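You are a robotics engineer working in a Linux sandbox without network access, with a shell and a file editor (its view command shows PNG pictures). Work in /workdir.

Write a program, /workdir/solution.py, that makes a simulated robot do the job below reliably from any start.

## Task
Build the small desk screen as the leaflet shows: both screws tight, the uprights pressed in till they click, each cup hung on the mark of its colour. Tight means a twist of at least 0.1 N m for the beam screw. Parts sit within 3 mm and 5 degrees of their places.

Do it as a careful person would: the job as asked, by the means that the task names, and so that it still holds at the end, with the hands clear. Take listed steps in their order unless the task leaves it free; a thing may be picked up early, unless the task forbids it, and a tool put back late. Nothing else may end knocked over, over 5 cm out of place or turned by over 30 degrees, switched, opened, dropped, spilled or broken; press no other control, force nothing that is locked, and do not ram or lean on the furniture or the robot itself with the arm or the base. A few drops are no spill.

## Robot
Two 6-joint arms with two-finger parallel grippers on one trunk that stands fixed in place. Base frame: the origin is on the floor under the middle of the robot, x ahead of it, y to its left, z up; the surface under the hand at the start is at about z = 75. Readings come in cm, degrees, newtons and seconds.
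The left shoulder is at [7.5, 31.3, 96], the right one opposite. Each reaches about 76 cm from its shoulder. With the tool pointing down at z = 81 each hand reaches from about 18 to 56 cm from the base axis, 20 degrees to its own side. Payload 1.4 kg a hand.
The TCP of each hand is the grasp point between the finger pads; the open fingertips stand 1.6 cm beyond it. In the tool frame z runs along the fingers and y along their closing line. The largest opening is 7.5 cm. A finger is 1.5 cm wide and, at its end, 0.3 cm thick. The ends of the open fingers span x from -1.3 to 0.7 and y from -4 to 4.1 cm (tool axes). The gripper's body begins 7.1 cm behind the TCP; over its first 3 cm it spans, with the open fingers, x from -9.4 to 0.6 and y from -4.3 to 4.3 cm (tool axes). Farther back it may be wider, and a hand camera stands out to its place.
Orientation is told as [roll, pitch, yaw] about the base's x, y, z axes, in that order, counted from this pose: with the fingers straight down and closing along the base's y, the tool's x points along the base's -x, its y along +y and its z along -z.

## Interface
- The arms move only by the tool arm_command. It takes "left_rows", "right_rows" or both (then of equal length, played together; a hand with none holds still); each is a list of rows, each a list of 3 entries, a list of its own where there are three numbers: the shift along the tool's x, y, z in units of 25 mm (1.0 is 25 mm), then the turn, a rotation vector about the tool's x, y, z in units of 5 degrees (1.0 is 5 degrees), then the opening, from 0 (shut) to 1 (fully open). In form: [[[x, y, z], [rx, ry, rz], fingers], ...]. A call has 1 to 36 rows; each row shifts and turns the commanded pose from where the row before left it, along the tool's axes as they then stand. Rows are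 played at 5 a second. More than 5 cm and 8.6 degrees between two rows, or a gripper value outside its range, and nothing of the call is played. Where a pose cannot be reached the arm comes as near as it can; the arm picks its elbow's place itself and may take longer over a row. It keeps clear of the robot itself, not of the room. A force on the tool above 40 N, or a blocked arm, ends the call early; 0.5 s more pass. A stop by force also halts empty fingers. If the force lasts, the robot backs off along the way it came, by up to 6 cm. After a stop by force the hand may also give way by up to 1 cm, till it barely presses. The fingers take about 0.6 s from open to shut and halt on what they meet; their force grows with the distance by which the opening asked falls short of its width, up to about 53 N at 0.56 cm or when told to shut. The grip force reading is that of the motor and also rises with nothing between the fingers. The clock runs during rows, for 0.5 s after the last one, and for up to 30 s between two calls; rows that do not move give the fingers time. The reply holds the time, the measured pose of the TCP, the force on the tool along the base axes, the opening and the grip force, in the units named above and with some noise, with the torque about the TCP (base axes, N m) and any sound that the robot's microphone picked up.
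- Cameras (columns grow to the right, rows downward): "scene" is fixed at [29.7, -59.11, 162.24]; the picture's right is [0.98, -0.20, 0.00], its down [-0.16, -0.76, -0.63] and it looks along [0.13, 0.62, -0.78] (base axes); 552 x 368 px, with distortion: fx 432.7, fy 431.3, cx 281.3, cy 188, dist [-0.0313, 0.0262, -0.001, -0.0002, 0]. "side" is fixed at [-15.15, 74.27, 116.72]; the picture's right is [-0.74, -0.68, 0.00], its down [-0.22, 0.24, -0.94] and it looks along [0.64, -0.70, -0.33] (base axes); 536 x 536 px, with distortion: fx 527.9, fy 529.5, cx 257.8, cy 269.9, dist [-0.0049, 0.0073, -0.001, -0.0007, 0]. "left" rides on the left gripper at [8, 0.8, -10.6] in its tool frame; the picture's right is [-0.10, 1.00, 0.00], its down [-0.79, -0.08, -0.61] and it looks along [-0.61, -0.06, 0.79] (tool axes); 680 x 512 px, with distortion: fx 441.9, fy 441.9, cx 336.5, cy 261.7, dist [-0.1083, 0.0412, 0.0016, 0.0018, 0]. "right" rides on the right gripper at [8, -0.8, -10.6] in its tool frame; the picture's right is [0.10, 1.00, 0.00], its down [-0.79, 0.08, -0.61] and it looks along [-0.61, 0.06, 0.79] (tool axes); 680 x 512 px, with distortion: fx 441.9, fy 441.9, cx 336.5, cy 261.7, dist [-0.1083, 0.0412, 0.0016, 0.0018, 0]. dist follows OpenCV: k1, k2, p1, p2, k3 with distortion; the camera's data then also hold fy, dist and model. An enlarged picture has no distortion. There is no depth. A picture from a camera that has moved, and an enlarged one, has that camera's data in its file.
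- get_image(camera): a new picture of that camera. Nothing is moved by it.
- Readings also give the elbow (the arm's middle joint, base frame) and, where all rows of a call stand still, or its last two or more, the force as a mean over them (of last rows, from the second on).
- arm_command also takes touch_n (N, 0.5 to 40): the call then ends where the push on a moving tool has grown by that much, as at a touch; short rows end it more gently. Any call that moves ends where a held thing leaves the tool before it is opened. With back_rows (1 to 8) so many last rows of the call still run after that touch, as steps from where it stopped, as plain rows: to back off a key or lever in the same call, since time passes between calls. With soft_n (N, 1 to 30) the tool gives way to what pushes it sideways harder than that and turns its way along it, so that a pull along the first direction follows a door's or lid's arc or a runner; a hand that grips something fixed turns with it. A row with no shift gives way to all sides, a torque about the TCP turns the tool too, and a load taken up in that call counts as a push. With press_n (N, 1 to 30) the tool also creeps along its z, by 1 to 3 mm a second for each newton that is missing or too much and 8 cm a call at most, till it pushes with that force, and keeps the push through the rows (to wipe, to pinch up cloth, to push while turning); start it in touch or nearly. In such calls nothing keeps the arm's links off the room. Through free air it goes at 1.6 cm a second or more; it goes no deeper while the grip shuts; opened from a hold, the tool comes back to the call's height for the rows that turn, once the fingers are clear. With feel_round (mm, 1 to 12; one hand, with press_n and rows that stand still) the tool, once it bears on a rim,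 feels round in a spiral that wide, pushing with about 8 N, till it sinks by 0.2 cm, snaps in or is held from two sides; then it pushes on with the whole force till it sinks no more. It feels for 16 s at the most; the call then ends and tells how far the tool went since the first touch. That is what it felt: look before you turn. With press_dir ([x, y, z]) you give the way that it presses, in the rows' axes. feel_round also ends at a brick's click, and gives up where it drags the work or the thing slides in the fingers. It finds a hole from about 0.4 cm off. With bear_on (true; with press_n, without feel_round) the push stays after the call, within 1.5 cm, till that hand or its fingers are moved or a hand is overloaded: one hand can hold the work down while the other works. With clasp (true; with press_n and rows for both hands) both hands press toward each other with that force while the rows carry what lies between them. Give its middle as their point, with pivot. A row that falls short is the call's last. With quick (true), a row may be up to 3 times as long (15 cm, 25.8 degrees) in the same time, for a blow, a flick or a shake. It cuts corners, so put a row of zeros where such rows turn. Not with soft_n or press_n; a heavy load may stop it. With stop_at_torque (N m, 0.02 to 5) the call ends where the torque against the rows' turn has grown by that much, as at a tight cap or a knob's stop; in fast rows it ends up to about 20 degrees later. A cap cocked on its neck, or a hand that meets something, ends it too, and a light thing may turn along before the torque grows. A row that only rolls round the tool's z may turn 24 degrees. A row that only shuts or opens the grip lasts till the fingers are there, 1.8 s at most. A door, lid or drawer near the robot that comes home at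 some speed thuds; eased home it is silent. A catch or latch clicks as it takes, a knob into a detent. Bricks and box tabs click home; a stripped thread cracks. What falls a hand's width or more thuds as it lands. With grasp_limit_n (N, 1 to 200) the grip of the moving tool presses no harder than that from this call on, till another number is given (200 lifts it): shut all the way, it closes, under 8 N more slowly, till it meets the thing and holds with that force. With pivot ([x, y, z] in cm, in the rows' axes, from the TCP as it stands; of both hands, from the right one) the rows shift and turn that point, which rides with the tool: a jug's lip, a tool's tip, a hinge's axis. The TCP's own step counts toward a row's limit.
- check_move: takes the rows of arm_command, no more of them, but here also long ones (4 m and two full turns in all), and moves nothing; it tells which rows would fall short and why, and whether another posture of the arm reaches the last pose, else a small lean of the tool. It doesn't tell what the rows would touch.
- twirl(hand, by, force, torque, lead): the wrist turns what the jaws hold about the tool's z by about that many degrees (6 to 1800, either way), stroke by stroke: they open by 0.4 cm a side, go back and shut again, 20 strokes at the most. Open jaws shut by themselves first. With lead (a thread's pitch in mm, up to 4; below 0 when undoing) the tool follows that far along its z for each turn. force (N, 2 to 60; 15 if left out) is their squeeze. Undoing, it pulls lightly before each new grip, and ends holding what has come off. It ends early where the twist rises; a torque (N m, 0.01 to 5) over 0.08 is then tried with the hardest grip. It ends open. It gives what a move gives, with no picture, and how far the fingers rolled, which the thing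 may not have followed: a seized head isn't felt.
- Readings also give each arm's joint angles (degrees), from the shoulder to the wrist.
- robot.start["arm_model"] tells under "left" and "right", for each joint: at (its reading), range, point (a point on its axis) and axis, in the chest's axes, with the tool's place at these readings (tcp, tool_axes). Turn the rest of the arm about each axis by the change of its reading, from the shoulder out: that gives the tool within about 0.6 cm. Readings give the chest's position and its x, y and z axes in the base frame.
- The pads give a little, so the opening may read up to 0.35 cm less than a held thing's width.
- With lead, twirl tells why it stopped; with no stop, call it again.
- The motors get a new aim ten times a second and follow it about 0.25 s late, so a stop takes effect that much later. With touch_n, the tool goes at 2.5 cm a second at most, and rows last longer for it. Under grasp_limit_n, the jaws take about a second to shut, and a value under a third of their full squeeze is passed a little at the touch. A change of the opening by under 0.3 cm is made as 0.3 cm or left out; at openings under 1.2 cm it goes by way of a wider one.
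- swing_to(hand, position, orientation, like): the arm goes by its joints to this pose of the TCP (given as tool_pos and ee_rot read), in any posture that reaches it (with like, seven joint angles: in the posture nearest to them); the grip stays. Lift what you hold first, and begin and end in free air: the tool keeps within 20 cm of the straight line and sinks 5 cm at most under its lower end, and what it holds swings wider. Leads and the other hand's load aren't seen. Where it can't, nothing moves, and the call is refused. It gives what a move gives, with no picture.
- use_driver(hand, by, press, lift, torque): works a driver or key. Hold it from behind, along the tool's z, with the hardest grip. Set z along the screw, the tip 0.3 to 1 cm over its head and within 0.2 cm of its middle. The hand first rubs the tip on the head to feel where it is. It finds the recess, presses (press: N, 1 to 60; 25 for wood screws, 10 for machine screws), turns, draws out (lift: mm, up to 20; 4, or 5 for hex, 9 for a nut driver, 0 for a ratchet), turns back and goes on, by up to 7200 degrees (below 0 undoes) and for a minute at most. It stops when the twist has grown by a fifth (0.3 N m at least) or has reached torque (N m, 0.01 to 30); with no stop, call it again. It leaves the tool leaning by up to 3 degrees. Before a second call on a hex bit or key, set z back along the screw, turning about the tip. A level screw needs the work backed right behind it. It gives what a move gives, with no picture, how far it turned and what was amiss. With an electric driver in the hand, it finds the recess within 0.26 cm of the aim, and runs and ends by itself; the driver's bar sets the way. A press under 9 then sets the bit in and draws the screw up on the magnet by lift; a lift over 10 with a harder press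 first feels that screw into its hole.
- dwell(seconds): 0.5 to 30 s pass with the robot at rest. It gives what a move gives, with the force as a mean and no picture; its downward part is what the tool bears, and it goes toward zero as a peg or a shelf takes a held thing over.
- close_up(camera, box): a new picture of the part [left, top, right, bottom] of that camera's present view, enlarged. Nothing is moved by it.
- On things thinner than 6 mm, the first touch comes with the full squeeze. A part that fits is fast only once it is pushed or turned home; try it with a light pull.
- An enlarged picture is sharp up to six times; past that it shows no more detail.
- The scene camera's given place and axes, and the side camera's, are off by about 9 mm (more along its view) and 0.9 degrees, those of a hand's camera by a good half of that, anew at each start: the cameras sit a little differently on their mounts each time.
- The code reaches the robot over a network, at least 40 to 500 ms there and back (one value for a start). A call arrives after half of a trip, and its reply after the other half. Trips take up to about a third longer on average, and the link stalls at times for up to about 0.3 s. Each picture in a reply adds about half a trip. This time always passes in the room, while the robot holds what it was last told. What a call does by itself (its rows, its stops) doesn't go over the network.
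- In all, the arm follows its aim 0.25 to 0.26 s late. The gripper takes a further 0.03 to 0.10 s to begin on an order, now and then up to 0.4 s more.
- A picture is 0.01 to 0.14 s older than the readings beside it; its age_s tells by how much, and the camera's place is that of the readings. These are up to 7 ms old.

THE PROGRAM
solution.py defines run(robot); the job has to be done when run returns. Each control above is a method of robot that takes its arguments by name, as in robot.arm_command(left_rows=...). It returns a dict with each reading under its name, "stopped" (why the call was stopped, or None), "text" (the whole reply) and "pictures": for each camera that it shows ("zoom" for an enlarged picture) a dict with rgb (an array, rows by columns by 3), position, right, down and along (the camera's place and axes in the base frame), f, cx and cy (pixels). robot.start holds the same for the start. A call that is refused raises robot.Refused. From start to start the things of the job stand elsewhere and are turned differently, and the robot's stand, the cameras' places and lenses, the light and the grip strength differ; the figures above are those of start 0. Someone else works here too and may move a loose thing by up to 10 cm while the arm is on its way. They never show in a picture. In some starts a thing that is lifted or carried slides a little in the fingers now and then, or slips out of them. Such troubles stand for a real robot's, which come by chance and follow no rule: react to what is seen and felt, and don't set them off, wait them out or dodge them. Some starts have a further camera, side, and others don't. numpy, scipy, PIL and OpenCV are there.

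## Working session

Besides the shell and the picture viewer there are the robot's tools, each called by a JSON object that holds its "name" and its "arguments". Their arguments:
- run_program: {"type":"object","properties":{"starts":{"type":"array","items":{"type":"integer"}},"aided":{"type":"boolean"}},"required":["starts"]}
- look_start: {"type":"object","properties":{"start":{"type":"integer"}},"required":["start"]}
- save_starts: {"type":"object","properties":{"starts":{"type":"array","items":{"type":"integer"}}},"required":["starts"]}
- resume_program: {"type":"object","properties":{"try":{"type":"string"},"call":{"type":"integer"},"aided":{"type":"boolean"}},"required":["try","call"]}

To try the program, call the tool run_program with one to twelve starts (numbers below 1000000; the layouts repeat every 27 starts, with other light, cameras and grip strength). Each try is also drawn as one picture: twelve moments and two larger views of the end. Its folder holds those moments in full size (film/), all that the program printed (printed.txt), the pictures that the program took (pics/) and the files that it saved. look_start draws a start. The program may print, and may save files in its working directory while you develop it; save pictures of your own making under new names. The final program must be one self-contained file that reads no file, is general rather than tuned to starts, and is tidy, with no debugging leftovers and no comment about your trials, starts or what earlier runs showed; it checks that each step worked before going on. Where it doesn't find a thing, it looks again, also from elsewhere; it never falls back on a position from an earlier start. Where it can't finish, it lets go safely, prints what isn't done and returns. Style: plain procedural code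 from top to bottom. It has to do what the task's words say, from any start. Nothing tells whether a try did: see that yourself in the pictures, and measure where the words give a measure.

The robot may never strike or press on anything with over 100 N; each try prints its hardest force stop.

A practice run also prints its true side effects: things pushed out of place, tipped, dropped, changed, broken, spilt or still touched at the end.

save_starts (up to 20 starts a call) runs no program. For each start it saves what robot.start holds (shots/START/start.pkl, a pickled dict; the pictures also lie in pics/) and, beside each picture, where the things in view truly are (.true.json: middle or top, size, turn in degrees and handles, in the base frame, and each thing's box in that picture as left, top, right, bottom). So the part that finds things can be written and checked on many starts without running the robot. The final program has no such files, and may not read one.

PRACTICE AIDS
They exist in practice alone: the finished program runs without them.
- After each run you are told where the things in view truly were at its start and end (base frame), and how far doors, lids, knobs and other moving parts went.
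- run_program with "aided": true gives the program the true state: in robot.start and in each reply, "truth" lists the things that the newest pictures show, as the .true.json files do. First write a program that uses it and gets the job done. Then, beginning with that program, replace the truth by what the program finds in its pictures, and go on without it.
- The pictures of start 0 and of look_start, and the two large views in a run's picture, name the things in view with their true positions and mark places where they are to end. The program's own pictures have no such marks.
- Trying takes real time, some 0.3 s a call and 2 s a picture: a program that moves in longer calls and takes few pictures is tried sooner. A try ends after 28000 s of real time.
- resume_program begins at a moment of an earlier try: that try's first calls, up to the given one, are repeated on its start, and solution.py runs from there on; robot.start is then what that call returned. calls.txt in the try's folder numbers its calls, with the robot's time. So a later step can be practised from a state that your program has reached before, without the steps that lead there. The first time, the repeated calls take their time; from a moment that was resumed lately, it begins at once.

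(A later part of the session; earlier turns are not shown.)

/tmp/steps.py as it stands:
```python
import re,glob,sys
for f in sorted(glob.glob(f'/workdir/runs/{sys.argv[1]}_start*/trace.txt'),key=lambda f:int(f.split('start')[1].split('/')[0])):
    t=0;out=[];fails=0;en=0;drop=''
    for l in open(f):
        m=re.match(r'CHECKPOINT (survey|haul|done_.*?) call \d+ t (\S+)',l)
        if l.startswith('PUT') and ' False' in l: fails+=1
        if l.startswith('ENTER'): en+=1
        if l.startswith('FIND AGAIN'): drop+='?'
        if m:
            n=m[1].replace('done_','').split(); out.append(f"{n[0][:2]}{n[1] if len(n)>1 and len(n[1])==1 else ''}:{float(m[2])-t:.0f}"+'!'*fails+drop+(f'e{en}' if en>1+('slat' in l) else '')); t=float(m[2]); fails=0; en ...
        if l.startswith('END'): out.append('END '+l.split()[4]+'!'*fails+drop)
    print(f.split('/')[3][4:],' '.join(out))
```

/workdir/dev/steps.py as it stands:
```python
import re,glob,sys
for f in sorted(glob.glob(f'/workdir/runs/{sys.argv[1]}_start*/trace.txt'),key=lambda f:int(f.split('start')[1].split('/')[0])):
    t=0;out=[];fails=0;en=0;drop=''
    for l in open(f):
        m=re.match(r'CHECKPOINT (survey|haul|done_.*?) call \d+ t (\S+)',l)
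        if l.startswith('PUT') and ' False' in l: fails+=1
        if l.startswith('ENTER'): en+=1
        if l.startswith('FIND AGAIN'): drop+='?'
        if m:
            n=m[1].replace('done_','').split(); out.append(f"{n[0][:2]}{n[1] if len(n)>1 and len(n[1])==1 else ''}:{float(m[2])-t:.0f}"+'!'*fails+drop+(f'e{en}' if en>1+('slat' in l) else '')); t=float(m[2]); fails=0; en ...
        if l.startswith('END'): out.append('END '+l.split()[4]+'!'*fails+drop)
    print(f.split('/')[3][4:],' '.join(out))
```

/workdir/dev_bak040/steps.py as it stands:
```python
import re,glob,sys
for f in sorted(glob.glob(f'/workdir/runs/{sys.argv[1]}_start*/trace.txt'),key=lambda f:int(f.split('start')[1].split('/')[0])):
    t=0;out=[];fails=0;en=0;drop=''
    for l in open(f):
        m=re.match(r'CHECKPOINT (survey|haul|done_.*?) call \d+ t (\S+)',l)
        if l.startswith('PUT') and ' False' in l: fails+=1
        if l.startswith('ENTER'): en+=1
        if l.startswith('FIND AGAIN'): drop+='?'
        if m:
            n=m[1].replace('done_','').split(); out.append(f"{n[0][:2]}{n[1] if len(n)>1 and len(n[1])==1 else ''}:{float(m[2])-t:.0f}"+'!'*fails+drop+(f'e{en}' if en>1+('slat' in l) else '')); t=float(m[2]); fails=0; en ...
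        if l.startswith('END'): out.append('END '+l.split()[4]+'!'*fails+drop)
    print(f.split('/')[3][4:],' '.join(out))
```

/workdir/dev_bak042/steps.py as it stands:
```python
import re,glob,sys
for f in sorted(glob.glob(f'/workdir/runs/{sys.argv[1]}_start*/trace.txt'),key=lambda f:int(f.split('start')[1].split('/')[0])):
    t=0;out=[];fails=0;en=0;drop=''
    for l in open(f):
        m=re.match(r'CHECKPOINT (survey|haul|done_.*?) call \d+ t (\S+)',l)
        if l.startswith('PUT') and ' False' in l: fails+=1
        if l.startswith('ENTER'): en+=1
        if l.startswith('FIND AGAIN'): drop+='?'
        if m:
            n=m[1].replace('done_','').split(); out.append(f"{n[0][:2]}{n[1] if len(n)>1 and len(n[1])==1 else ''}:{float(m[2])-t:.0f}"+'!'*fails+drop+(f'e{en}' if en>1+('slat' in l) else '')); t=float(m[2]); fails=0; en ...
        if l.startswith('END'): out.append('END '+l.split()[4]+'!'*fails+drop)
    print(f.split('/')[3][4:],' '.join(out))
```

{"name": "run_program", "arguments": {"starts": [59,60,61,62,63,64,65,66,67,68,69,70], "aided": true}}

```text
start 59: the program ran to its end; ended at 2737 s after 1646 calls; force stops 0; side effects: none; picture: runs/043_start59/film.png
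truly, at the start (base frame, cm): screen foot middle [61.5, 7.0, 77.4], turned -90.0 degrees; round spacer middle [71.9, 22.7, 76.5], turned 170.0 degrees; round spacer middle [68.2, 43.5, 76.5], turned 163.0 degrees; short beam middle [42.7, -10.3, 76.2], turned -89.0 degrees; felt slat middle [36.3, 29.4, 77.8], turned -86.0 degrees; felt slat middle [40.1, 29.7, 77.8], turned -86.0 degrees; felt slat middle [32.5, 29.1, 77.8], turned -86.0 degrees; top rail middle [34.8, -13.5, 75.7], turned -93.0 degrees; pen cup middle [50.5, -0.1, 79.4], turned -121.0 degrees; clip cup middle [50.9, -22.3, 77.7], turned -99.0 degrees; note cup middle [49.6, -34.7, 78.4], turned -98.0 degrees; beam screw middle [48.3, 26.4, 77.2], turned 178.0 degrees; grooved upright middle [51.7, 35.7, 84.5], turned -92.0 degrees; beam screw middle [48.2, 22.4, 77.2], turned 178.0 degrees; grooved upright middle [51.5, 29.7, 84.5], turned -92.0 degrees; slat rest middle [36.3, 29.4, 76.0], turned -86.0 degrees
truly, at the end (base frame, cm): screen foot middle [38.6, 1.9, 77.4], turned -141.0 degrees; round spacer middle [46.4, 8.2, 77.3], turned -162.0 degrees; round spacer middle [30.8, -4.3, 77.3], turned 0.0 degrees; short beam middle [38.5, 2.0, 80.0], turned -141.0 degrees; felt slat middle [38.6, 2.0, 84.1], turned -141.0 degrees; felt slat middle [38.5, 1.9, 88.5], turned -141.0 degrees; felt slat middle [38.4, 1.8, 92.9], turned -141.0 degrees; top rail middle [38.5, 1.9, 96.1], turned -141.0 degrees; pen cup middle [45.5, 9.9, 92.7], turned -141.0 degrees; clip cup middle [37.5, 3.4, 94.5], turned -141.0 degrees; note cup middle [29.3, -3.5, 93.7], turned -141.0 degrees; grooved upright middle [25.1, -8.9, 88.0], turned 39.0 degrees; grooved upright middle [51.9, 12.8, 87.9], turned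 -141.0 degrees; slat rest middle [36.3, 29.4, 76.0], turned -86.0 degrees; fittings block middle [49.3, 30.1, 76.1], turned -96.0 degrees; cross screwdriver middle [59.4, -28.6, 76.5], turned -95.0 degrees
The desk screen is built.

start 60: the program ran to its end; ended at 4047 s after 1992 calls; force stops 1, the hardest at 40 N; side effects: none; picture: runs/043_start60/film.png
truly, at the start (base frame, cm): screen foot middle [61.5, 7.0, 77.4], turned -90.0 degrees; round spacer middle [68.9, 31.1, 76.5], turned 177.0 degrees; round spacer middle [67.5, 44.7, 76.5], turned 146.0 degrees; short beam middle [42.4, -12.0, 76.2], turned -87.0 degrees; felt slat middle [34.3, 27.6, 77.8], turned -109.0 degrees; felt slat middle [37.9, 26.4, 77.8], turned -109.0 degrees; felt slat middle [30.6, 28.8, 77.8], turned -109.0 degrees; top rail middle [27.6, -10.6, 75.7], turned -75.0 degrees; pen cup middle [51.2, -13.7, 79.4], turned -81.0 degrees; clip cup middle [54.7, -26.7, 77.7], turned -89.0 degrees; note cup middle [54.4, -36.3, 78.4], turned -102.0 degrees; beam screw middle [48.5, 34.5, 77.2], turned 177.0 degrees; grooved upright middle [52.0, 43.8, 84.5], turned -93.0 degrees; grooved upright middle [51.7, 37.9, 84.5], turned -93.0 degrees; slat rest middle [34.3, 27.6, 76.0], turned -109.0 degrees; fittings block middle [50.2, 37.7, 76.1], turned -93.0 degrees
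truly, at the end (base frame, cm): screen foot middle [39.0, 2.2, 77.4], turned -140.0 degrees; round spacer middle [46.7, 8.6, 77.3], turned 37.0 degrees; round spacer middle [31.3, -4.3, 77.3], turned 124.0 degrees; short beam middle [38.9, 2.2, 80.0], turned -140.0 degrees; felt slat middle [39.1, 2.2, 84.1], turned 40.0 degrees; felt slat middle [38.9, 2.1, 88.5], turned 40.0 degrees; felt slat middle [38.9, 2.1, 92.9], turned -140.0 degrees; top rail middle [39.0, 2.2, 96.1], turned -140.0 degrees; pen cup middle [45.9, 10.4, 92.7], turned -140.0 degrees; clip cup middle [37.8, 3.6, 94.5], turned -140.0 degrees; note cup middle [30.0, -3.3, 93.7], turned -140.0 degrees; grooved upright middle [25.8, -8.9, 88.0], turned 40.0 degrees; grooved upright middle [52.1, 13.3, 88.0], turned -139.0 degrees; slat rest middle [34.1, 27.6, 76.0], turned -109.0 degrees; fittings block middle [50.1, 37.7, 76.1], turned -93.0 degrees; cross screwdriver middle [62.5, -28.5, 76.5], turned -89.0 degrees
The desk screen is built.

start 61: the program ran to its end; ended at 2836 s after 1757 calls; force stops 0; side effects: none; picture: runs/043_start61/film.png
truly, at the start (base frame, cm): screen foot middle [61.5, 7.0, 77.4], turned -90.0 degrees; round spacer middle [73.5, 24.2, 76.5], turned 179.0 degrees; round spacer middle [72.2, 41.3, 76.5], turned -168.0 degrees; short beam middle [43.4, -13.0, 76.2], turned -88.0 degrees; felt slat middle [37.9, 30.7, 77.8], turned -92.0 degrees; felt slat middle [41.7, 30.5, 77.8], turned -92.0 degrees; felt slat middle [34.1, 30.8, 77.8], turned -92.0 degrees; top rail middle [28.7, -10.3, 75.7], turned -109.0 degrees; pen cup middle [51.3, -13.9, 79.4], turned -88.0 degrees; clip cup middle [51.2, -20.9, 77.7], turned -92.0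 degrees; note cup middle [52.8, -32.0, 78.4], turned -116.0 degrees; beam screw middle [48.8, 31.4, 77.2], turned -175.0 degrees; grooved upright middle [51.0, 41.2, 84.5], turned -85.0 degrees; beam screw middle [49.2, 27.4, 77.2], turned -175.0 degrees; grooved upright middle [51.5, 35.2, 84.5], turned -85.0 degrees; slat rest middle [37.9, 30.7, 76.0], turned -92.0 degrees
truly, at the end (base frame, cm): screen foot middle [39.4, 2.7, 77.4], turned -137.0 degrees; round spacer middle [32.1, -4.0, 77.3], turned 52.0 degrees; round spacer middle [46.8, 9.5, 77.3], turned 161.0 degrees; short beam middle [39.4, 2.7, 80.0], turned 43.0 degrees; felt slat middle [39.4, 2.7, 84.1], turned 43.0 degrees; felt slat middle [39.4, 2.7, 88.5], turned -137.0 degrees; felt slat middle [39.4, 2.6, 92.9], turned 43.0 degrees; top rail middle [39.4, 2.9, 96.1], turned -137.0 degrees; pen cup middle [45.8, 11.2, 92.7], turned -137.0 degrees; clip cup middle [38.2, 4.1, 94.5], turned -137.0 degrees; note cup middle [30.8, -3.0, 93.7], turned -137.0 degrees; beam screw middle [32.0, -4.0, 80.4], turned 75.0 degrees; grooved upright middle [26.8, -9.0, 87.9], turned 44.0 degrees; beam screw middle [46.8, 9.5, 80.4], turned 56.0 degrees; grooved upright middle [52.0, 14.5, 87.9], turned -137.0 degrees; slat rest middle [37.9, 30.7, 76.0], turned -92.0 degrees
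The desk screen is built.

start 62: the program ran to its end; ended at 2971 s after 1673 calls; force stops 0; side effects: none; picture: runs/043_start62/film.png
truly, at the start (base frame, cm): screen foot middle [61.5, 7.0, 77.4], turned -90.0 degrees; round spacer middle [62.2, 32.3, 76.5], turned 158.0 degrees; round spacer middle [67.6, 44.8, 76.5], turned 157.0 degrees; short beam middle [42.0, -9.9, 76.2], turned -95.0 degrees; felt slat middle [35.3, 30.0, 77.8], turned -82.0 degrees; felt slat middle [39.1, 30.5, 77.8], turned -82.0 degrees; felt slat middle [31.5, 29.4, 77.8], turned -82.0 degrees; top rail middle [32.8, -17.3, 75.7], turned -84.0 degrees; pen cup middle [51.3, -13.6, 79.4], turned -94.0 degrees; clip cup middle [51.4, -22.8, 77.7], turned -89.0 degrees; note cup middle [53.6, -34.5, 78.4], turned -97.0 degrees; beam screw middle [49.0, 32.7, 77.2], turned -177.0 degrees; grooved upright middle [51.4, 42.4, 84.5], turned -87.0 degrees; beam screw middle [49.2, 28.7, 77.2], turned -177.0 degrees; grooved upright middle [51.7, 36.4, 84.5], turned -87.0 degrees; slat rest middle [35.3, 30.0, 76.0], turned -82.0 degrees
truly, at the end (base frame, cm): screen foot middle [39.7, 2.3, 77.4], turned -138.0 degrees; round spacer middle [47.2, 9.0, 77.3], turned -162.0 degrees; round spacer middle [32.3, -4.3, 77.3], turned -19.0 degrees; short beam middle [39.8, 2.4, 80.0], turned -139.0 degrees; felt slat middle [39.8, 2.3, 84.1], turned -139.0 degrees; felt slat middle [39.8, 2.3, 88.5], turned -139.0 degrees; felt slat middle [39.7, 2.3, 92.9], turned 41.0 degrees; top rail middle [39.9, 2.4, 96.1], turned -139.0 degrees; pen cup middle [46.5, 10.6, 92.7], turned -139.0 degrees; clip cup middle [38.7, 3.8, 94.5], turned -139.0 degrees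; note cup middle [31.0, -3.3, 93.7], turned -139.0 degrees; beam screw middle [32.3, -4.3, 80.4], turned 68.0 degrees; grooved upright middle [26.9, -9.0, 87.9], turned 41.0 degrees; beam screw middle [47.2, 9.0, 80.4], turned 82.0 degrees; grooved upright middle [52.7, 13.8, 88.0], turned -139.0 degrees; slat rest middle [35.2, 30.0, 76.0], turned -82.0 degrees
The desk screen is built.

start 63: the program ran to its end; ended at 3494 s after 1775 calls; force stops 1, the hardest at 40 N; side effects: none; picture: runs/043_start63/film.png
truly, at the start (base frame, cm): screen foot middle [62.0, 8.5, 77.4], turned -90.0 degrees; round spacer middle [63.3, 30.6, 76.5], turned -169.0 degrees; round spacer middle [51.4, 44.0, 76.5], turned 169.0 degrees; short beam middle [41.6, -20.5, 76.2], turned -87.0 degrees; felt slat middle [31.8, 26.7, 77.8], turned -111.0 degrees; felt slat middle [35.4, 25.4, 77.8], turned -111.0 degrees; felt slat middle [28.3, 28.1, 77.8], turned -111.0 degrees; top rail middle [33.2, -20.3, 75.7], turned -86.0 degrees; pen cup middle [51.7, -8.7, 79.4], turned -99.0 degrees; clip cup middle [52.2, -17.8, 77.7], turned -103.0 degrees; note cup middle [50.7, -35.5, 78.4], turned -93.0 degrees; beam screw middle [49.2, 26.7, 77.2], turned -180.0 degrees; grooved upright middle [52.1, 36.3, 84.5], turned -90.0 degrees; beam screw middle [49.2, 22.7, 77.2], turned -180.0 degrees; grooved upright middle [52.2, 30.3, 84.5], turned -90.0 degrees; slat rest middle [31.8, 26.7, 76.0], turned -111.0 degrees
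truly, at the end (base frame, cm): screen foot middle [39.8, 2.4, 77.4], turned -140.0 degrees; round spacer middle [47.5, 8.8, 77.3], turned 34.0 degrees; round spacer middle [32.2, -4.1, 77.3], turned -45.0 degrees; short beam middle [39.8, 2.4, 80.0], turned -140.0 degrees; felt slat middle [39.9, 2.4, 84.1], turned -140.0 degrees; felt slat middle [39.8, 2.3, 88.5], turned -140.0 degrees; felt slat middle [39.8, 2.4, 92.9], turned 40.0 degrees; top rail middle [39.8, 2.5, 96.1], turned -140.0 degrees; pen cup middle [46.7, 10.7, 92.7], turned -140.0 degrees; clip cup middle [38.7, 3.9, 94.5], turned -140.0 degrees; note cup middle [30.9, -3.0, 93.7], turned -140.0 degrees; grooved upright middle [26.7, -8.7, 87.9], turned 40.0 degrees; grooved upright middle [52.9, 13.5, 87.9], turned -140.0 degrees; slat rest middle [31.9, 26.7, 76.0], turned -111.0 degrees; fittings block middle [50.5, 30.0, 76.1], turned -91.0 degrees; cross screwdriver middle [63.0, -29.7, 76.5], turned -102.0 degrees
The desk screen is built.

start 64: the program ran to its end; ended at 2859 s after 1768 calls; force stops 0; side effects: none; picture: runs/043_start64/film.png
truly, at the start (base frame, cm): screen foot middle [61.5, 12.0, 77.4], turned -90.0 degrees; round spacer middle [70.0, 36.5, 76.5], turned -168.0 degrees; round spacer middle [59.8, 42.7, 76.5], turned -166.0 degrees; short beam middle [42.2, -10.3, 76.2], turned -84.0 degrees; felt slat middle [28.7, 28.5, 77.8], turned -91.0 degrees; felt slat middle [32.5, 28.4, 77.8], turned -91.0 degrees; felt slat middle [24.9, 28.6, 77.8], turned -91.0 degrees; top rail middle [29.6, -9.2, 75.7], turned -98.0 degrees; pen cup middle [51.4, -7.8, 79.4], turned -93.0 degrees; clip cup middle [51.9, -15.7, 77.7], turned -92.0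 degrees; note cup middle [51.4, -25.3, 78.4], turned -98.0 degrees; beam screw middle [48.6, 32.7, 77.2], turned 177.0 degrees; grooved upright middle [52.2, 42.0, 84.5], turned -93.0 degrees; beam screw middle [48.4, 28.7, 77.2], turned 177.0 degrees; grooved upright middle [51.8, 36.0, 84.5], turned -93.0 degrees; slat rest middle [28.7, 28.5, 76.0], turned -91.0 degrees
truly, at the end (base frame, cm): screen foot middle [38.2, 2.9, 77.4], turned -128.0 degrees; round spacer middle [44.3, 10.8, 77.3], turned -131.0 degrees; round spacer middle [32.1, -5.0, 77.3], turned 90.0 degrees; short beam middle [38.2, 2.9, 80.0], turned 52.0 degrees; felt slat middle [38.2, 3.0, 84.1], turned -128.0 degrees; felt slat middle [38.2, 2.9, 88.5], turned 52.0 degrees; felt slat middle [38.2, 2.8, 92.9], turned -128.0 degrees; top rail middle [38.2, 3.0, 96.1], turned -128.0 degrees; pen cup middle [43.2, 12.3, 92.7], turned -128.0 degrees; clip cup middle [36.9, 4.2, 94.5], turned -128.0 degrees; note cup middle [30.5, -4.3, 93.7], turned -128.0 degrees; beam screw middle [32.1, -5.0, 80.4], turned -153.0 degrees; grooved upright middle [27.7, -10.7, 87.9], turned 53.0 degrees; beam screw middle [44.4, 10.8, 80.4], turned 73.0 degrees; grooved upright middle [48.7, 16.5, 87.9], turned -128.0 degrees; slat rest middle [28.8, 28.5, 76.0], turned -91.0 degrees
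The desk screen is built.

start 65: the program ran to its end; ended at 2756 s after 1635 calls; force stops 0; side effects: none; picture: runs/043_start65/film.png
truly, at the start (base frame, cm): screen foot middle [61.5, 7.0, 77.4], turned -90.0 degrees; round spacer middle [64.6, 29.2, 76.5], turned -155.0 degrees; round spacer middle [70.2, 38.5, 76.5], turned 154.0 degrees; short beam middle [42.7, -12.4, 76.2], turned -88.0 degrees; felt slat middle [34.8, 26.5, 77.8], turned -98.0 degrees; felt slat middle [38.5, 26.0, 77.8], turned -98.0 degrees; felt slat middle [31.0, 27.0, 77.8], turned -98.0 degrees; top rail middle [27.8, -12.6, 75.7], turned -93.0 degrees; pen cup middle [51.5, -11.2, 79.4], turned -85.0 degrees; clip cup middle [51.1, -21.3, 77.7], turned -76.0 degrees; note cup middle [52.5, -30.3, 78.4], turned -98.0 degrees; beam screw middle [48.6, 31.4, 77.2], turned 176.0 degrees; grooved upright middle [52.3, 40.6, 84.5], turned -94.0 degrees; beam screw middle [48.2, 27.4, 77.2], turned 176.0 degrees; grooved upright middle [51.8, 34.7, 84.5], turned -94.0 degrees; slat rest middle [34.8, 26.5, 76.0], turned -98.0 degrees
truly, at the end (base frame, cm): screen foot middle [38.5, 1.6, 77.4], turned -140.0 degrees; round spacer middle [46.1, 8.0, 77.3], turned 57.0 degrees; round spacer middle [30.8, -4.9, 77.3], turned -6.0 degrees; short beam middle [38.4, 1.6, 80.0], turned -140.0 degrees; felt slat middle [38.4, 1.6, 84.1], turned -140.0 degrees; felt slat middle [38.4, 1.5, 88.5], turned 40.0 degrees; felt slat middle [38.4, 1.6, 92.9], turned -140.0 degrees; top rail middle [38.5, 1.6, 96.1], turned -140.0 degrees; pen cup middle [45.3, 9.8, 92.7], turned -140.0 degrees; clip cup middle [37.3, 3.0, 94.5], turned -140.0 degrees; note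 cup middle [29.5, -3.9, 93.7], turned -140.0 degrees; beam screw middle [30.8, -4.9, 80.4], turned 68.0 degrees; grooved upright middle [25.3, -9.5, 87.9], turned 41.0 degrees; beam screw middle [46.1, 8.1, 80.4], turned 60.0 degrees; grooved upright middle [51.5, 12.8, 87.9], turned -140.0 degrees; slat rest middle [34.8, 26.5, 76.0], turned -98.0 degrees
The desk screen is built.

start 66: the program ran to its end; ended at 3057 s after 1758 calls; force stops 0; side effects: none; picture: runs/043_start66/film.png
truly, at the start (base frame, cm): screen foot middle [61.6, 5.2, 77.4], turned -91.0 degrees; round spacer middle [66.7, 27.7, 76.5], turned 164.0 degrees; round spacer middle [73.8, 41.6, 76.5], turned 163.0 degrees; short beam middle [42.0, -12.8, 76.2], turned -83.0 degrees; felt slat middle [37.2, 30.4, 77.8], turned -84.0 degrees; felt slat middle [40.9, 30.8, 77.8], turned -84.0 degrees; felt slat middle [33.4, 30.0, 77.8], turned -84.0 degrees; top rail middle [27.0, -11.4, 75.7], turned -96.0 degrees; pen cup middle [51.4, -14.1, 79.4], turned -92.0 degrees; clip cup middle [53.0, -22.3, 77.7], turned -90.0 degrees; note cup middle [53.8, -35.0, 78.4], turned -99.0 degrees; grooved upright middle [51.9, 39.1, 84.5], turned -90.0 degrees; grooved upright middle [51.9, 33.1, 84.5], turned -90.0 degrees; slat rest middle [37.2, 30.4, 76.0], turned -84.0 degrees; fittings block middle [50.4, 32.9, 76.1], turned -90.0 degrees; cross screwdriver middle [61.9, -27.3, 76.5], turned -88.0 degrees
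truly, at the end (base frame, cm): screen foot middle [38.3, 1.6, 77.4], turned -140.0 degrees; round spacer middle [46.0, 8.0, 77.3], turned 9.0 degrees; round spacer middle [30.6, -4.8, 77.3], turned 18.0 degrees; short beam middle [38.2, 1.7, 80.0], turned -140.0 degrees; felt slat middle [38.3, 1.8, 84.1], turned -140.0 degrees; felt slat middle [38.2, 1.6, 88.5], turned -140.0 degrees; felt slat middle [38.3, 1.7, 92.9], turned 40.0 degrees; top rail middle [38.4, 1.7, 96.1], turned -140.0 degrees; pen cup middle [45.3, 9.8, 92.7], turned -140.0 degrees; clip cup middle [37.2, 3.1, 94.5], turned -140.0 degrees; note cup middle [29.3, -3.7, 93.7], turned -140.0 degrees; grooved upright middle [25.0, -9.3, 87.9], turned 40.0 degrees; grooved upright middle [51.5, 12.7, 88.0], turned -140.0 degrees; slat rest middle [37.1, 30.4, 76.0], turned -84.0 degrees; fittings block middle [50.4, 32.9, 76.1], turned -90.0 degrees; cross screwdriver middle [61.9, -27.3, 76.5], turned -88.0 degrees
The desk screen is built.

start 67: the program ran to its end; ended at 2138 s after 1247 calls; force stops 1, the hardest at 42 N; side effects: none; picture: runs/043_start67/film.png
truly, at the start (base frame, cm): screen foot middle [61.5, 7.0, 77.4], turned -90.0 degrees; round spacer middle [74.1, 32.4, 76.5], turned 169.0 degrees; round spacer middle [64.5, 40.9, 76.5], turned 165.0 degrees; short beam middle [40.5, -15.8, 76.2], turned -88.0 degrees; felt slat middle [31.2, 27.5, 77.8], turned -78.0 degrees; felt slat middle [34.9, 28.3, 77.8], turned -78.0 degrees; felt slat middle [27.5, 26.7, 77.8], turned -78.0 degrees; top rail middle [32.3, -11.0, 75.7], turned -84.0 degrees; pen cup middle [49.0, -11.2, 79.4], turned -91.0 degrees; clip cup middle [50.2, -21.1,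 77.7], turned -98.0 degrees; note cup middle [50.0, -30.5, 78.4], turned -83.0 degrees; beam screw middle [49.0, 35.4, 77.2], turned 176.0 degrees; grooved upright middle [52.6, 44.7, 84.5], turned -94.0 degrees; beam screw middle [48.7, 31.4, 77.2], turned 176.0 degrees; grooved upright middle [52.2, 38.7, 84.5], turned -94.0 degrees; slat rest middle [31.2, 27.5, 76.0], turned -78.0 degrees
truly, at the end (base frame, cm): screen foot middle [39.0, 3.1, 77.4], turned -140.0 degrees; round spacer middle [46.7, 9.5, 77.3], turned -172.0 degrees; round spacer middle [31.3, -3.2, 77.3], turned -15.0 degrees; short beam middle [39.0, 3.2, 80.0], turned -140.0 degrees; felt slat middle [41.3, -5.5, 81.8], turned -144.0 degrees; felt slat middle [34.9, 28.3, 77.8], turned -78.0 degrees; felt slat middle [27.5, 26.7, 77.8], turned -78.0 degrees; top rail middle [38.1, -40.4, 75.7], turned 151.0 degrees; pen cup middle [30.0, -15.8, 79.4], turned -87.0 degrees; clip cup middle [50.2, -21.1, 77.7], turned -98.0 degrees; note cup middle [50.0, -30.5, 78.4], turned -83.0 degrees; beam screw middle [31.3, -3.3, 80.4], turned 60.0 degrees; grooved upright middle [25.7, -7.8, 87.9], turned 40.0 degrees; beam screw middle [46.7, 9.5, 80.4], turned 40.0 degrees; grooved upright middle [52.2, 14.2, 87.9], turned -140.0 degrees; slat rest middle [31.2, 27.5, 76.0], turned -78.0 degrees
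Not done: brown slat, beige slat, teal slat, rail, pen, clip, note

start 68: the program ran to its end; ended at 3347 s after 1666 calls; force stops 0; side effects: none; picture: runs/043_start68/film.png
truly, at the start (base frame, cm): screen foot middle [61.9, 8.7, 77.4], turned -91.0 degrees; round spacer middle [73.2, 26.6, 76.5], turned 160.0 degrees; round spacer middle [61.0, 40.1, 76.5], turned -153.0 degrees; short beam middle [41.8, -16.1, 76.2], turned -87.0 degrees; felt slat middle [32.5, 28.3, 77.8], turned -85.0 degrees; felt slat middle [36.3, 28.7, 77.8], turned -85.0 degrees; felt slat middle [28.7, 28.0, 77.8], turned -85.0 degrees; top rail middle [29.5, -11.3, 75.7], turned -89.0 degrees; pen cup middle [52.7, -13.7, 79.4], turned -87.0 degrees; clip cup middle [53.9, -22.1, 77.7], turned -106.0 degrees; note cup middle [57.1, -37.0, 78.4], turned -114.0 degrees; grooved upright middle [52.4, 40.7, 84.5], turned -89.0 degrees; beam screw middle [49.6, 27.1, 77.2], turned -179.0 degrees; grooved upright middle [52.5, 34.7, 84.5], turned -89.0 degrees; slat rest middle [32.5, 28.3, 76.0], turned -85.0 degrees; fittings block middle [51.0, 34.4, 76.1], turned -89.0 degrees
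truly, at the end (base frame, cm): screen foot middle [38.9, 2.0, 77.4], turned -139.0 degrees; round spacer middle [46.6, 8.5, 77.3], turned 59.0 degrees; round spacer middle [31.3, -4.5, 77.3], turned 0.0 degrees; short beam middle [38.9, 2.0, 80.0], turned -139.0 degrees; felt slat middle [38.9, 2.1, 84.1], turned 41.0 degrees; felt slat middle [38.8, 2.0, 88.5], turned -139.0 degrees; felt slat middle [38.8, 2.0, 92.9], turned -139.0 degrees; top rail middle [39.0, 2.0, 96.1], turned -139.0 degrees; pen cup middle [45.9, 10.4, 92.7], turned -139.0 degrees; clip cup middle [37.9, 3.5, 94.5], turned -139.0 degrees; note cup middle [30.0, -3.6, 93.7], turned -139.0 degrees; grooved upright middle [25.8, -9.2, 88.0], turned 41.0 degrees; grooved upright middle [51.9, 13.3, 87.9], turned -140.0 degrees; slat rest middle [32.3, 28.3, 76.0], turned -85.0 degrees; fittings block middle [50.9, 34.4, 76.1], turned -89.0 degrees
The desk screen is built.

start 69: the program ran to its end; ended at 3006 s after 1617 calls; force stops 0; side effects: none; picture: runs/043_start69/film.png
truly, at the start (base frame, cm): screen foot middle [61.5, 7.0, 77.4], turned -90.0 degrees; round spacer middle [74.0, 30.7, 76.5], turned 153.0 degrees; round spacer middle [63.8, 44.2, 76.5], turned -175.0 degrees; short beam middle [42.8, -14.5, 76.2], turned -86.0 degrees; felt slat middle [35.0, 32.4, 77.8], turned -88.0 degrees; felt slat middle [38.8, 32.5, 77.8], turned -88.0 degrees; felt slat middle [31.2, 32.2, 77.8], turned -88.0 degrees; top rail middle [29.2, -11.6, 75.7], turned -100.0 degrees; pen cup middle [51.1, -12.7, 79.4], turned -88.0 degrees; clip cup middle [53.6, -20.7, 77.7], turned -78.0 degrees; note cup middle [53.0, -31.2, 78.4], turned -93.0 degrees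; beam screw middle [48.8, 24.3, 77.2], turned -179.0 degrees; grooved upright middle [51.6, 33.9, 84.5], turned -89.0 degrees; beam screw middle [48.8, 20.3, 77.2], turned -179.0 degrees; grooved upright middle [51.7, 27.9, 84.5], turned -89.0 degrees; slat rest middle [35.0, 32.4, 76.0], turned -88.0 degrees
truly, at the end (base frame, cm): screen foot middle [37.6, 1.5, 77.4], turned -142.0 degrees; round spacer middle [45.5, 7.5, 77.3], turned 134.0 degrees; round spacer middle [29.7, -4.6, 77.3], turned 27.0 degrees; short beam middle [37.5, 1.5, 80.0], turned 38.0 degrees; felt slat middle [37.5, 1.4, 84.1], turned -142.0 degrees; felt slat middle [37.5, 1.4, 88.5], turned -142.0 degrees; felt slat middle [37.4, 1.4, 92.9], turned -142.0 degrees; top rail middle [37.6, 1.5, 96.1], turned -142.0 degrees; pen cup middle [44.8, 9.4, 92.7], turned -142.0 degrees; clip cup middle [36.6, 3.0, 94.5], turned -142.0 degrees; note cup middle [28.3, -3.6, 93.7], turned -142.0 degrees; grooved upright middle [23.9, -9.0, 88.0], turned 38.0 degrees; grooved upright middle [51.1, 12.0, 87.9], turned -142.0 degrees; slat rest middle [35.0, 32.4, 76.0], turned -88.0 degrees; fittings block middle [48.4, 28.9, 76.1], turned -99.0 degrees; cross screwdriver middle [61.6, -28.9, 76.5], turned -86.0 degrees
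The desk screen is built.

start 70: the program ran to its end; ended at 2800 s after 1698 calls; force stops 0; side effects: none; picture: runs/043_start70/film.png
truly, at the start (base frame, cm): screen foot middle [61.9, 6.4, 77.4], turned -90.0 degrees; round spacer middle [71.0, 28.8, 76.5], turned -161.0 degrees; round spacer middle [68.4, 44.8, 76.5], turned -141.0 degrees; short beam middle [42.8, -21.6, 76.2], turned -92.0 degrees; felt slat middle [34.8, 28.6, 77.8], turned -96.0 degrees; felt slat middle [38.6, 28.2, 77.8], turned -96.0 degrees; felt slat middle [31.0, 28.9, 77.8], turned -96.0 degrees; top rail middle [31.3, -14.3, 75.7], turned -101.0 degrees; pen cup middle [51.5, -13.1, 79.4], turned -92.0 degrees; clip cup middle [51.0, -24.4, 77.7], turned -105.0 degrees; note cup middle [51.4, -34.6, 78.4], turned -108.0 degrees; beam screw middle [49.5, 21.7, 77.2], turned 179.0 degrees; grooved upright middle [52.6, 31.2, 84.5], turned -91.0 degrees; beam screw middle [49.5, 17.7, 77.2], turned 179.0 degrees; grooved upright middle [52.6, 25.2, 84.5], turned -91.0 degrees; slat rest middle [34.8, 28.6, 76.0], turned -96.0 degrees
truly, at the end (base frame, cm): screen foot middle [38.0, 1.4, 77.4], turned -141.0 degrees; round spacer middle [45.8, 7.7, 77.3], turned 80.0 degrees; round spacer middle [30.3, -4.9, 77.3], turned 46.0 degrees; short beam middle [38.0, 1.5, 80.0], turned 39.0 degrees; felt slat middle [38.1, 1.6, 84.1], turned -141.0 degrees; felt slat middle [38.0, 1.4, 88.5], turned 39.0 degrees; felt slat middle [38.0, 1.4, 92.9], turned 39.0 degrees; top rail middle [38.0, 1.6, 96.1], turned -141.0 degrees; pen cup middle [45.1, 9.6, 92.7], turned -141.0 degrees; clip cup middle [36.9, 3.0, 94.5], turned -141.0 degrees; note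 cup middle [28.9, -3.8, 93.7], turned -141.0 degrees; beam screw middle [30.3, -4.9, 80.4], turned 68.0 degrees; grooved upright middle [24.6, -9.3, 87.9], turned 40.0 degrees; beam screw middle [45.8, 7.7, 80.4], turned 54.0 degrees; grooved upright middle [51.4, 12.3, 87.9], turned -140.0 degrees; slat rest middle [34.8, 28.6, 76.0], turned -95.0 degrees
The desk screen is built.
```

```bash
cd /workdir/dev; python3 steps.py 043 2>&1 | cut -c1-230; cd /workdir/runs; for s in 59 60 61 62 63 64 65 66 67 68 69 70; do echo "== $s"; grep -h "PUT .* False\|DROPPED\|FIND AGAIN\|^FOUND\|out of reach\|^STOPPED\|SQUARED" 043_start$s/trace.txt | cut -c1-110 | head -16; done
```

```text
start59 su:53 ha:319 sp1:124 sp2:110 be:99 sc1:403 sc2:394 up1:92 up2:118 br:210 be:178 te:163 ra:121 pe:117 cl:114 no:114 END 2736.80
start60 su:63 ha:419 sp1:156 sp2:565!!e4 be:138 sc1:560 sc2:545 up1:116 up2:140 br:228 be:252 te:258 ra:145 pe:148 cl:145 no:158 END 4044.30
start61 su:57 ha:371 sp1:112 sp2:109 be:95 sc1:432 sc2:435 up1:101 up2:124 br:174 be:167 te:193 ra:112 pe:116 cl:116 no:115 END 2835.70
start62 su:64 ha:315 sp1:110 sp2:163!? be:116 sc1:476 sc2:404 up1:100 up2:114 br:202 be:181 te:204 ra:126 pe:127 cl:125 no:132 END 2969.90
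start63 su:63 ha:444 sp1:132 sp2:131 be:192 sc1:550 sc2:484 up1:169 up2:129 br:217 be:221 te:195 ra:129 pe:126 cl:155 no:144 END 3492.40
start64 su:109 ha:305 sp1:112 sp2:111 be:106 sc1:429 sc2:396 up1:102 up2:102 br:200 be:175 te:181 ra:114 pe:173 cl:109 no:126 END 2858.50
start65 su:57 ha:307 sp1:133 sp2:113 be:107 sc1:417 sc2:382 up1:98 up2:117 br:180 be:167 te:166 ra:149!? pe:117 cl:126 no:112 END 2755.50
start66 su:63 ha:373 sp1:116 sp2:122 be:118 sc1:486 sc2:461 up1:101 up2:131 br:192 be:191 te:191 ra:120 pe:144 cl:120 no:118 END 3055.90
start67 su:71 ha:314 sp1:126 sp2:114 be:115 sc1:519! sc2:422 up1:103 up2:138 END 2136.80!?
start68 su:131 ha:416 sp1:142 sp2:112 be:129 sc1:528 sc2:482 up1:145 up2:145 br:219 be:188 te:146 ra:134 pe:134 cl:148 no:134 END 3345.00
start69 su:58 ha:368 sp1:131 sp2:115 be:113 sc1:433 sc2:419 up1:115 up2:125 br:194 be:207 te:198 ra:118 pe:128 cl:142 no:131 END 3004.60
start70 su:90 ha:366? sp1:124 sp2:110 be:102 sc1:397 sc2:382 up1:132e2 up2:115 br:187 be:179 te:171 ra:104 pe:109 cl:113 no:112 END 2800.00
== 59
== 60
REPLY 297 arm_command left hand out of reach, approached as far as the arm can: row 1 (row 1: the arm would me
STOPPED left out of reach
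REPLY 298 arm_command left hand out of reach, approached as far as the arm can: row 1 (row 1: the arm would me
STOPPED left out of reach
REPLY 299 arm_command left hand out of reach, approached as far as the arm can: row 1 (row 1: the arm would me
STOPPED left out of reach
REPLY 300 arm_command left hand out of reach, approached as far as the arm can: row 1 (row 1: the arm would me
STOPPED left out of reach
REPLY 301 arm_command left hand out of reach, approached as far as the arm can: row 1 (row 1: the arm would me
STOPPED left out of reach
REPLY 302 arm_command left hand out of reach, approached as far as the arm can: row 1 (row 1: the arm would me
STOPPED left out of reach
REPLY 303 arm_command left hand out of reach, approached as far as the arm can: row 1 (row 1: the arm would me
STOPPED left out of reach
REPLY 304 arm_command left hand out of reach, approached as far as the arm can: row 1 (row 1: the arm would me
STOPPED left out of reach
== 61
STOPPED right stopped in row 6 (right hand): the arm was blocked; the commanded pose is now the measured one
STOPPED left stopped in row 12 (left hand): the held thing left the tool; the commanded pose is now the measur
== 62
STOPPED left stopped in row 8 (left hand): the held thing left the tool; the commanded pose is now the measure
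DROPPED spacer 2 0.00 [66.93 37.96 77.94] ({'name': 'screen foot', 'centre': [39.8, 2.3, 77.4], 'size': [34.0,
FIND AGAIN spacer 2 [66.93 37.97 77.94]
FOUND spacer 2 True [67.28 38.51 74.95] 0.67 ((foot [-0.50 -0.33 0.02] -0.31 0) (rail [-0.57 -0.36 0.01] -0.40
PUT spacer 2 False ((spacer 2 [-0.23 -0.41 -0.05] 0.00 0))
== 63
STOPPED left stopped in row 1 (left hand): the force on the tool passed its limit at 40 N (the readings are fr
== 64
== 65
STOPPED right stopped in row 7 (right hand): the held thing left the tool; the commanded pose is now the measu
DROPPED rail 0.00 [39.15 -38.34 78.94] ({'name': 'screen foot', 'centre': [38.5, 1.6, 77.4], 'size': [34.0, 10
FIND AGAIN rail [39.16 -38.34 78.95]
FOUND rail True [38.69 -38.19 75.07] 2.06 ((foot [0.44 -0.08 0.09] 0.65 0) (beam [0.47 -0.05 0.07] 0.55 0) (pe
PUT rail False ((rail [0.60 -0.17 0.07] 0.30 0))
== 66
== 67
STOPPED left stopped in row 26 (left hand): the force on the tool passed its limit at 42 N (the readings are f
PUT screw 1 False ((screw 1 [0.19 -0.02 0.10] -0.00 0))
FIND AGAIN brown slat [42.63 -5.29 75.07]
FOUND brown slat False
PUT brown slat False ()
== 68
STOPPED right stopped in row 6 (right hand): the arm was blocked; the commanded pose is now the measured one
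== 69
== 70
FIND AGAIN block [51.22 24.70 74.99]
FOUND block True [48.28 26.45 74.99] 0.00 ((foot [0.12 -0.24 0.01] -0.16 0) (pen [-0.06 -0.28 -0.01] 0.01 0) (
```

View /workdir/runs/043_start67/film.png

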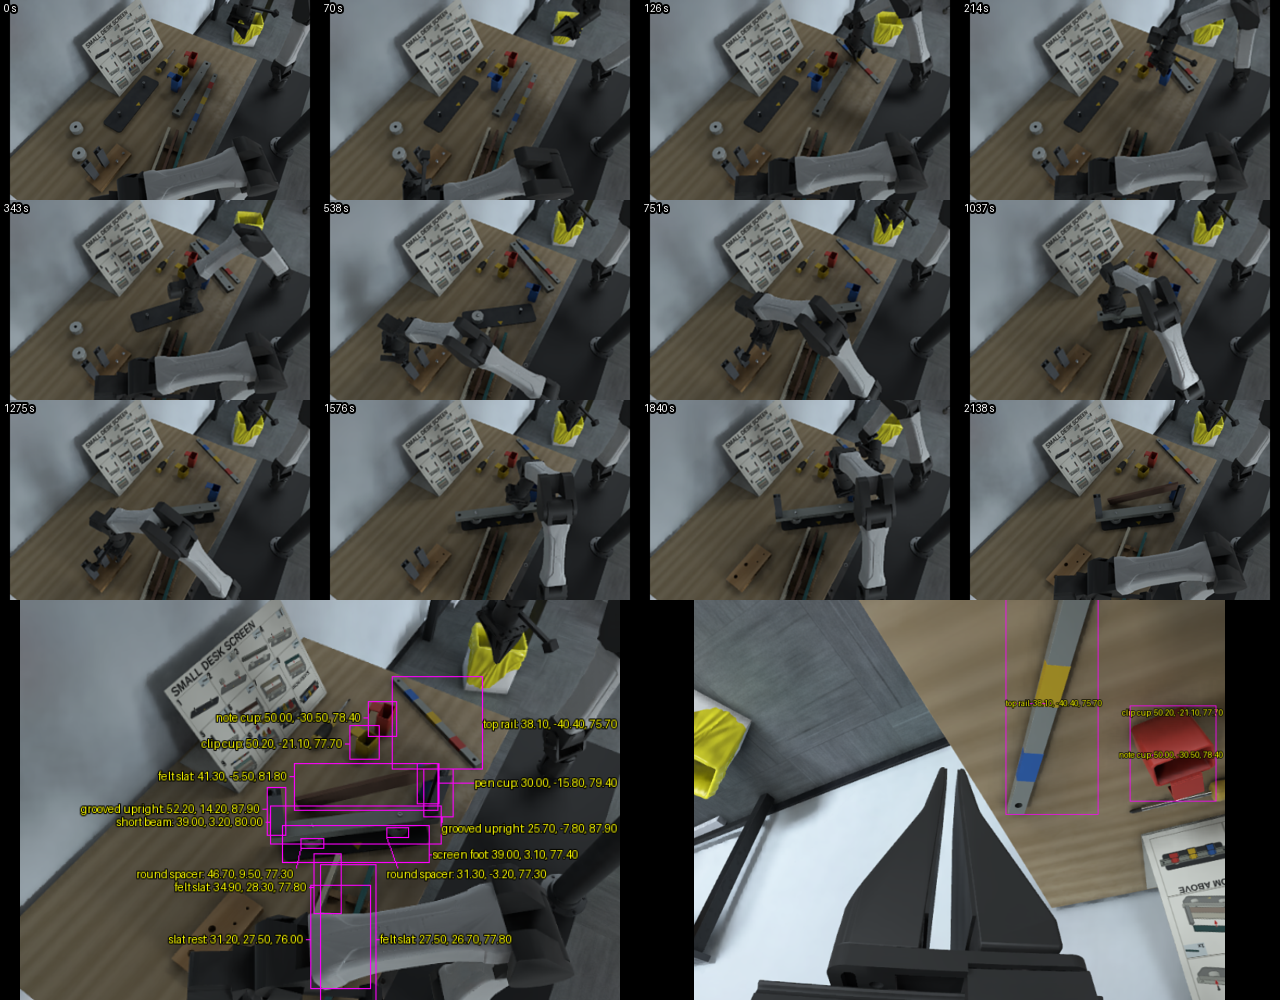

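```bash
cd /workdir/runs; grep -n "stopover\|CHECKPOINT parked\|is there pen\|follow .* pen \|=====" 043_start67/trace.txt | cut -c1-170 | head -70
```

```text
54:   follow right pen 54 0.79 0.68 [0.01 0.00 -0.19 -0.56 0.02 -0.03] 
90:   follow left pen 17 0.75 0.17 [-0.01 0.01 -0.02 0.00 0.03 0.02] 
117:   follow right pen 97 0.77 0.59 [-0.02 -0.00 -0.01 0.02 0.01 -0.17] 
156:   follow left pen 34 0.96 0.19 [-0.02 0.01 0.00 -0.01 -0.01 0.01] 
176:  stopover rail [38.91 -40.28 75.00] 150.95 appeal 6.33 8.00 6.33 cost 1.65 164
214:CHECKPOINT parked_rail call 54 t 130.70 cpu 29.88
215:  stopover beam [40.20 -33.53 75.00] 147.86 appeal 6.67 6.67 7.67 cost 3.26 75
221:   follow right pen 159 0.86 0.81 [0.03 -0.03 -0.06 -0.08 -0.00 -0.13] 
227:   follow right pen 78 0.85 1.36 [0.07 0.07 0.01 0.00 0.03 -0.08] 
257:CHECKPOINT parked_beam call 76 t 183.00 cpu 37.38
258:  stopover pen [38.91 -19.85 75.00] -89.66 appeal 4.50 7.50 4.50 cost 0.46 2500
267:   follow right pen 260 0.98 1.11 [-0.02 -0.01 -0.02 -0.16 0.00 -0.06] 
269:  is there pen 0.98
273:   follow right pen 282 0.96 0.29 [0.00 0.01 -0.01 -0.01 -0.01 0.12] 
275:  is there pen 0.96
283:   follow right pen 269 0.96 0.45 [-0.06 0.05 0.03 0.17 0.14 -0.10] 
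288:   follow right pen 269 0.96 0.01 [-0.01 -0.00 0.00 0.02 0.04 0.01] 
295:   follow right pen 260 0.97 0.79 [0.01 -0.09 -0.02 -0.12 -0.01 -0.12] 
297:  is there pen 0.97
298:CHECKPOINT parked_pen call 96 t 223.10 cpu 41.95
489:===== spacer 1
492:  stopover spacer 1 [46.02 57.99 75.00] 110.35 appeal 0.90 0.90 8.00 cost 1.27 2500
614:===== spacer 2
747:===== beam
760:   follow right pen 4 0.00 0.00 [0.00 0.00 0.00 0.00 0.00 0.00] REJECT
868:===== screw 1
1290:===== screw 2
1629:===== upright 1
1772:===== upright 2
1956:===== brown slat
1959:  stopover brown slat [41.49 -4.95 75.00] 36.90 appeal 4.67 8.00 4.67 cost 4.06 705
1995:   follow left pen 155 0.09 0.19 [0.01 0.01 0.02 0.01 -0.02 0.00] REJECT
2004:   follow right pen 90 0.02 0.00 [0.00 0.00 -0.00 0.00 -0.00 -0.00] REJECT
2013:   follow right pen 137 0.08 0.97 [0.00 -0.04 -0.02 -0.06 0.01 -0.04] REJECT
2023:   follow right pen 62 0.08 0.83 [-0.03 -0.07 0.01 -0.10 0.01 0.03] REJECT
2038:   follow right pen 96 0.00 0.00 [0.00 0.00 -0.00 0.00 -0.00 -0.00] REJECT
2057:   follow left pen 19 0.17 0.00 [0.00 0.00 0.00 0.00 -0.00 -0.00] REJECT
2074:   follow left pen 111 0.24 0.04 [-0.00 -0.01 -0.00 0.00 0.00 -0.00] REJECT
2091:   follow left pen 6 0.34 0.03 [0.00 -0.01 0.01 -0.01 -0.01 -0.00] REJECT
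2106:   follow right pen 158 0.06 0.02 [0.00 0.00 0.00 0.00 -0.00 0.00] REJECT
2124:   follow left pen 7 0.17 0.01 [-0.00 -0.00 -0.00 0.00 0.00 -0.00] REJECT
2144:   follow right pen 155 0.13 0.00 [0.00 0.00 -0.00 0.00 -0.00 -0.01] REJECT
2171:   follow right pen 144 0.05 0.06 [0.00 0.01 0.00 0.00 0.00 -0.02] REJECT
2185:   follow right pen 278 0.07 0.01 [-0.00 -0.01 0.00 -0.01 0.00 0.00] REJECT
2201:   follow left pen 47 0.13 0.03 [-0.00 -0.01 -0.00 -0.01 0.00 -0.00] REJECT
2233:   follow right pen 214 0.06 0.31 [-0.02 -0.04 0.01 -0.06 0.01 0.02] REJECT
2240:   follow left pen 4 0.55 0.05 [-0.00 -0.00 -0.01 0.00 0.01 -0.00] REJECT
2257:   follow right pen 133 0.17 0.14 [0.00 -0.02 -0.00 0.01 -0.01 0.03] REJECT
2276:   follow left pen 26 0.25 0.01 [0.00 -0.00 -0.00 -0.00 0.00 0.00] REJECT
2296:   follow right pen 148 0.03 0.02 [0.01 0.01 -0.00 0.01 -0.00 -0.00] REJECT
2312:   follow right pen 137 0.00 0.00 [0.00 0.00 0.00 0.00 0.00 -0.00] REJECT
```

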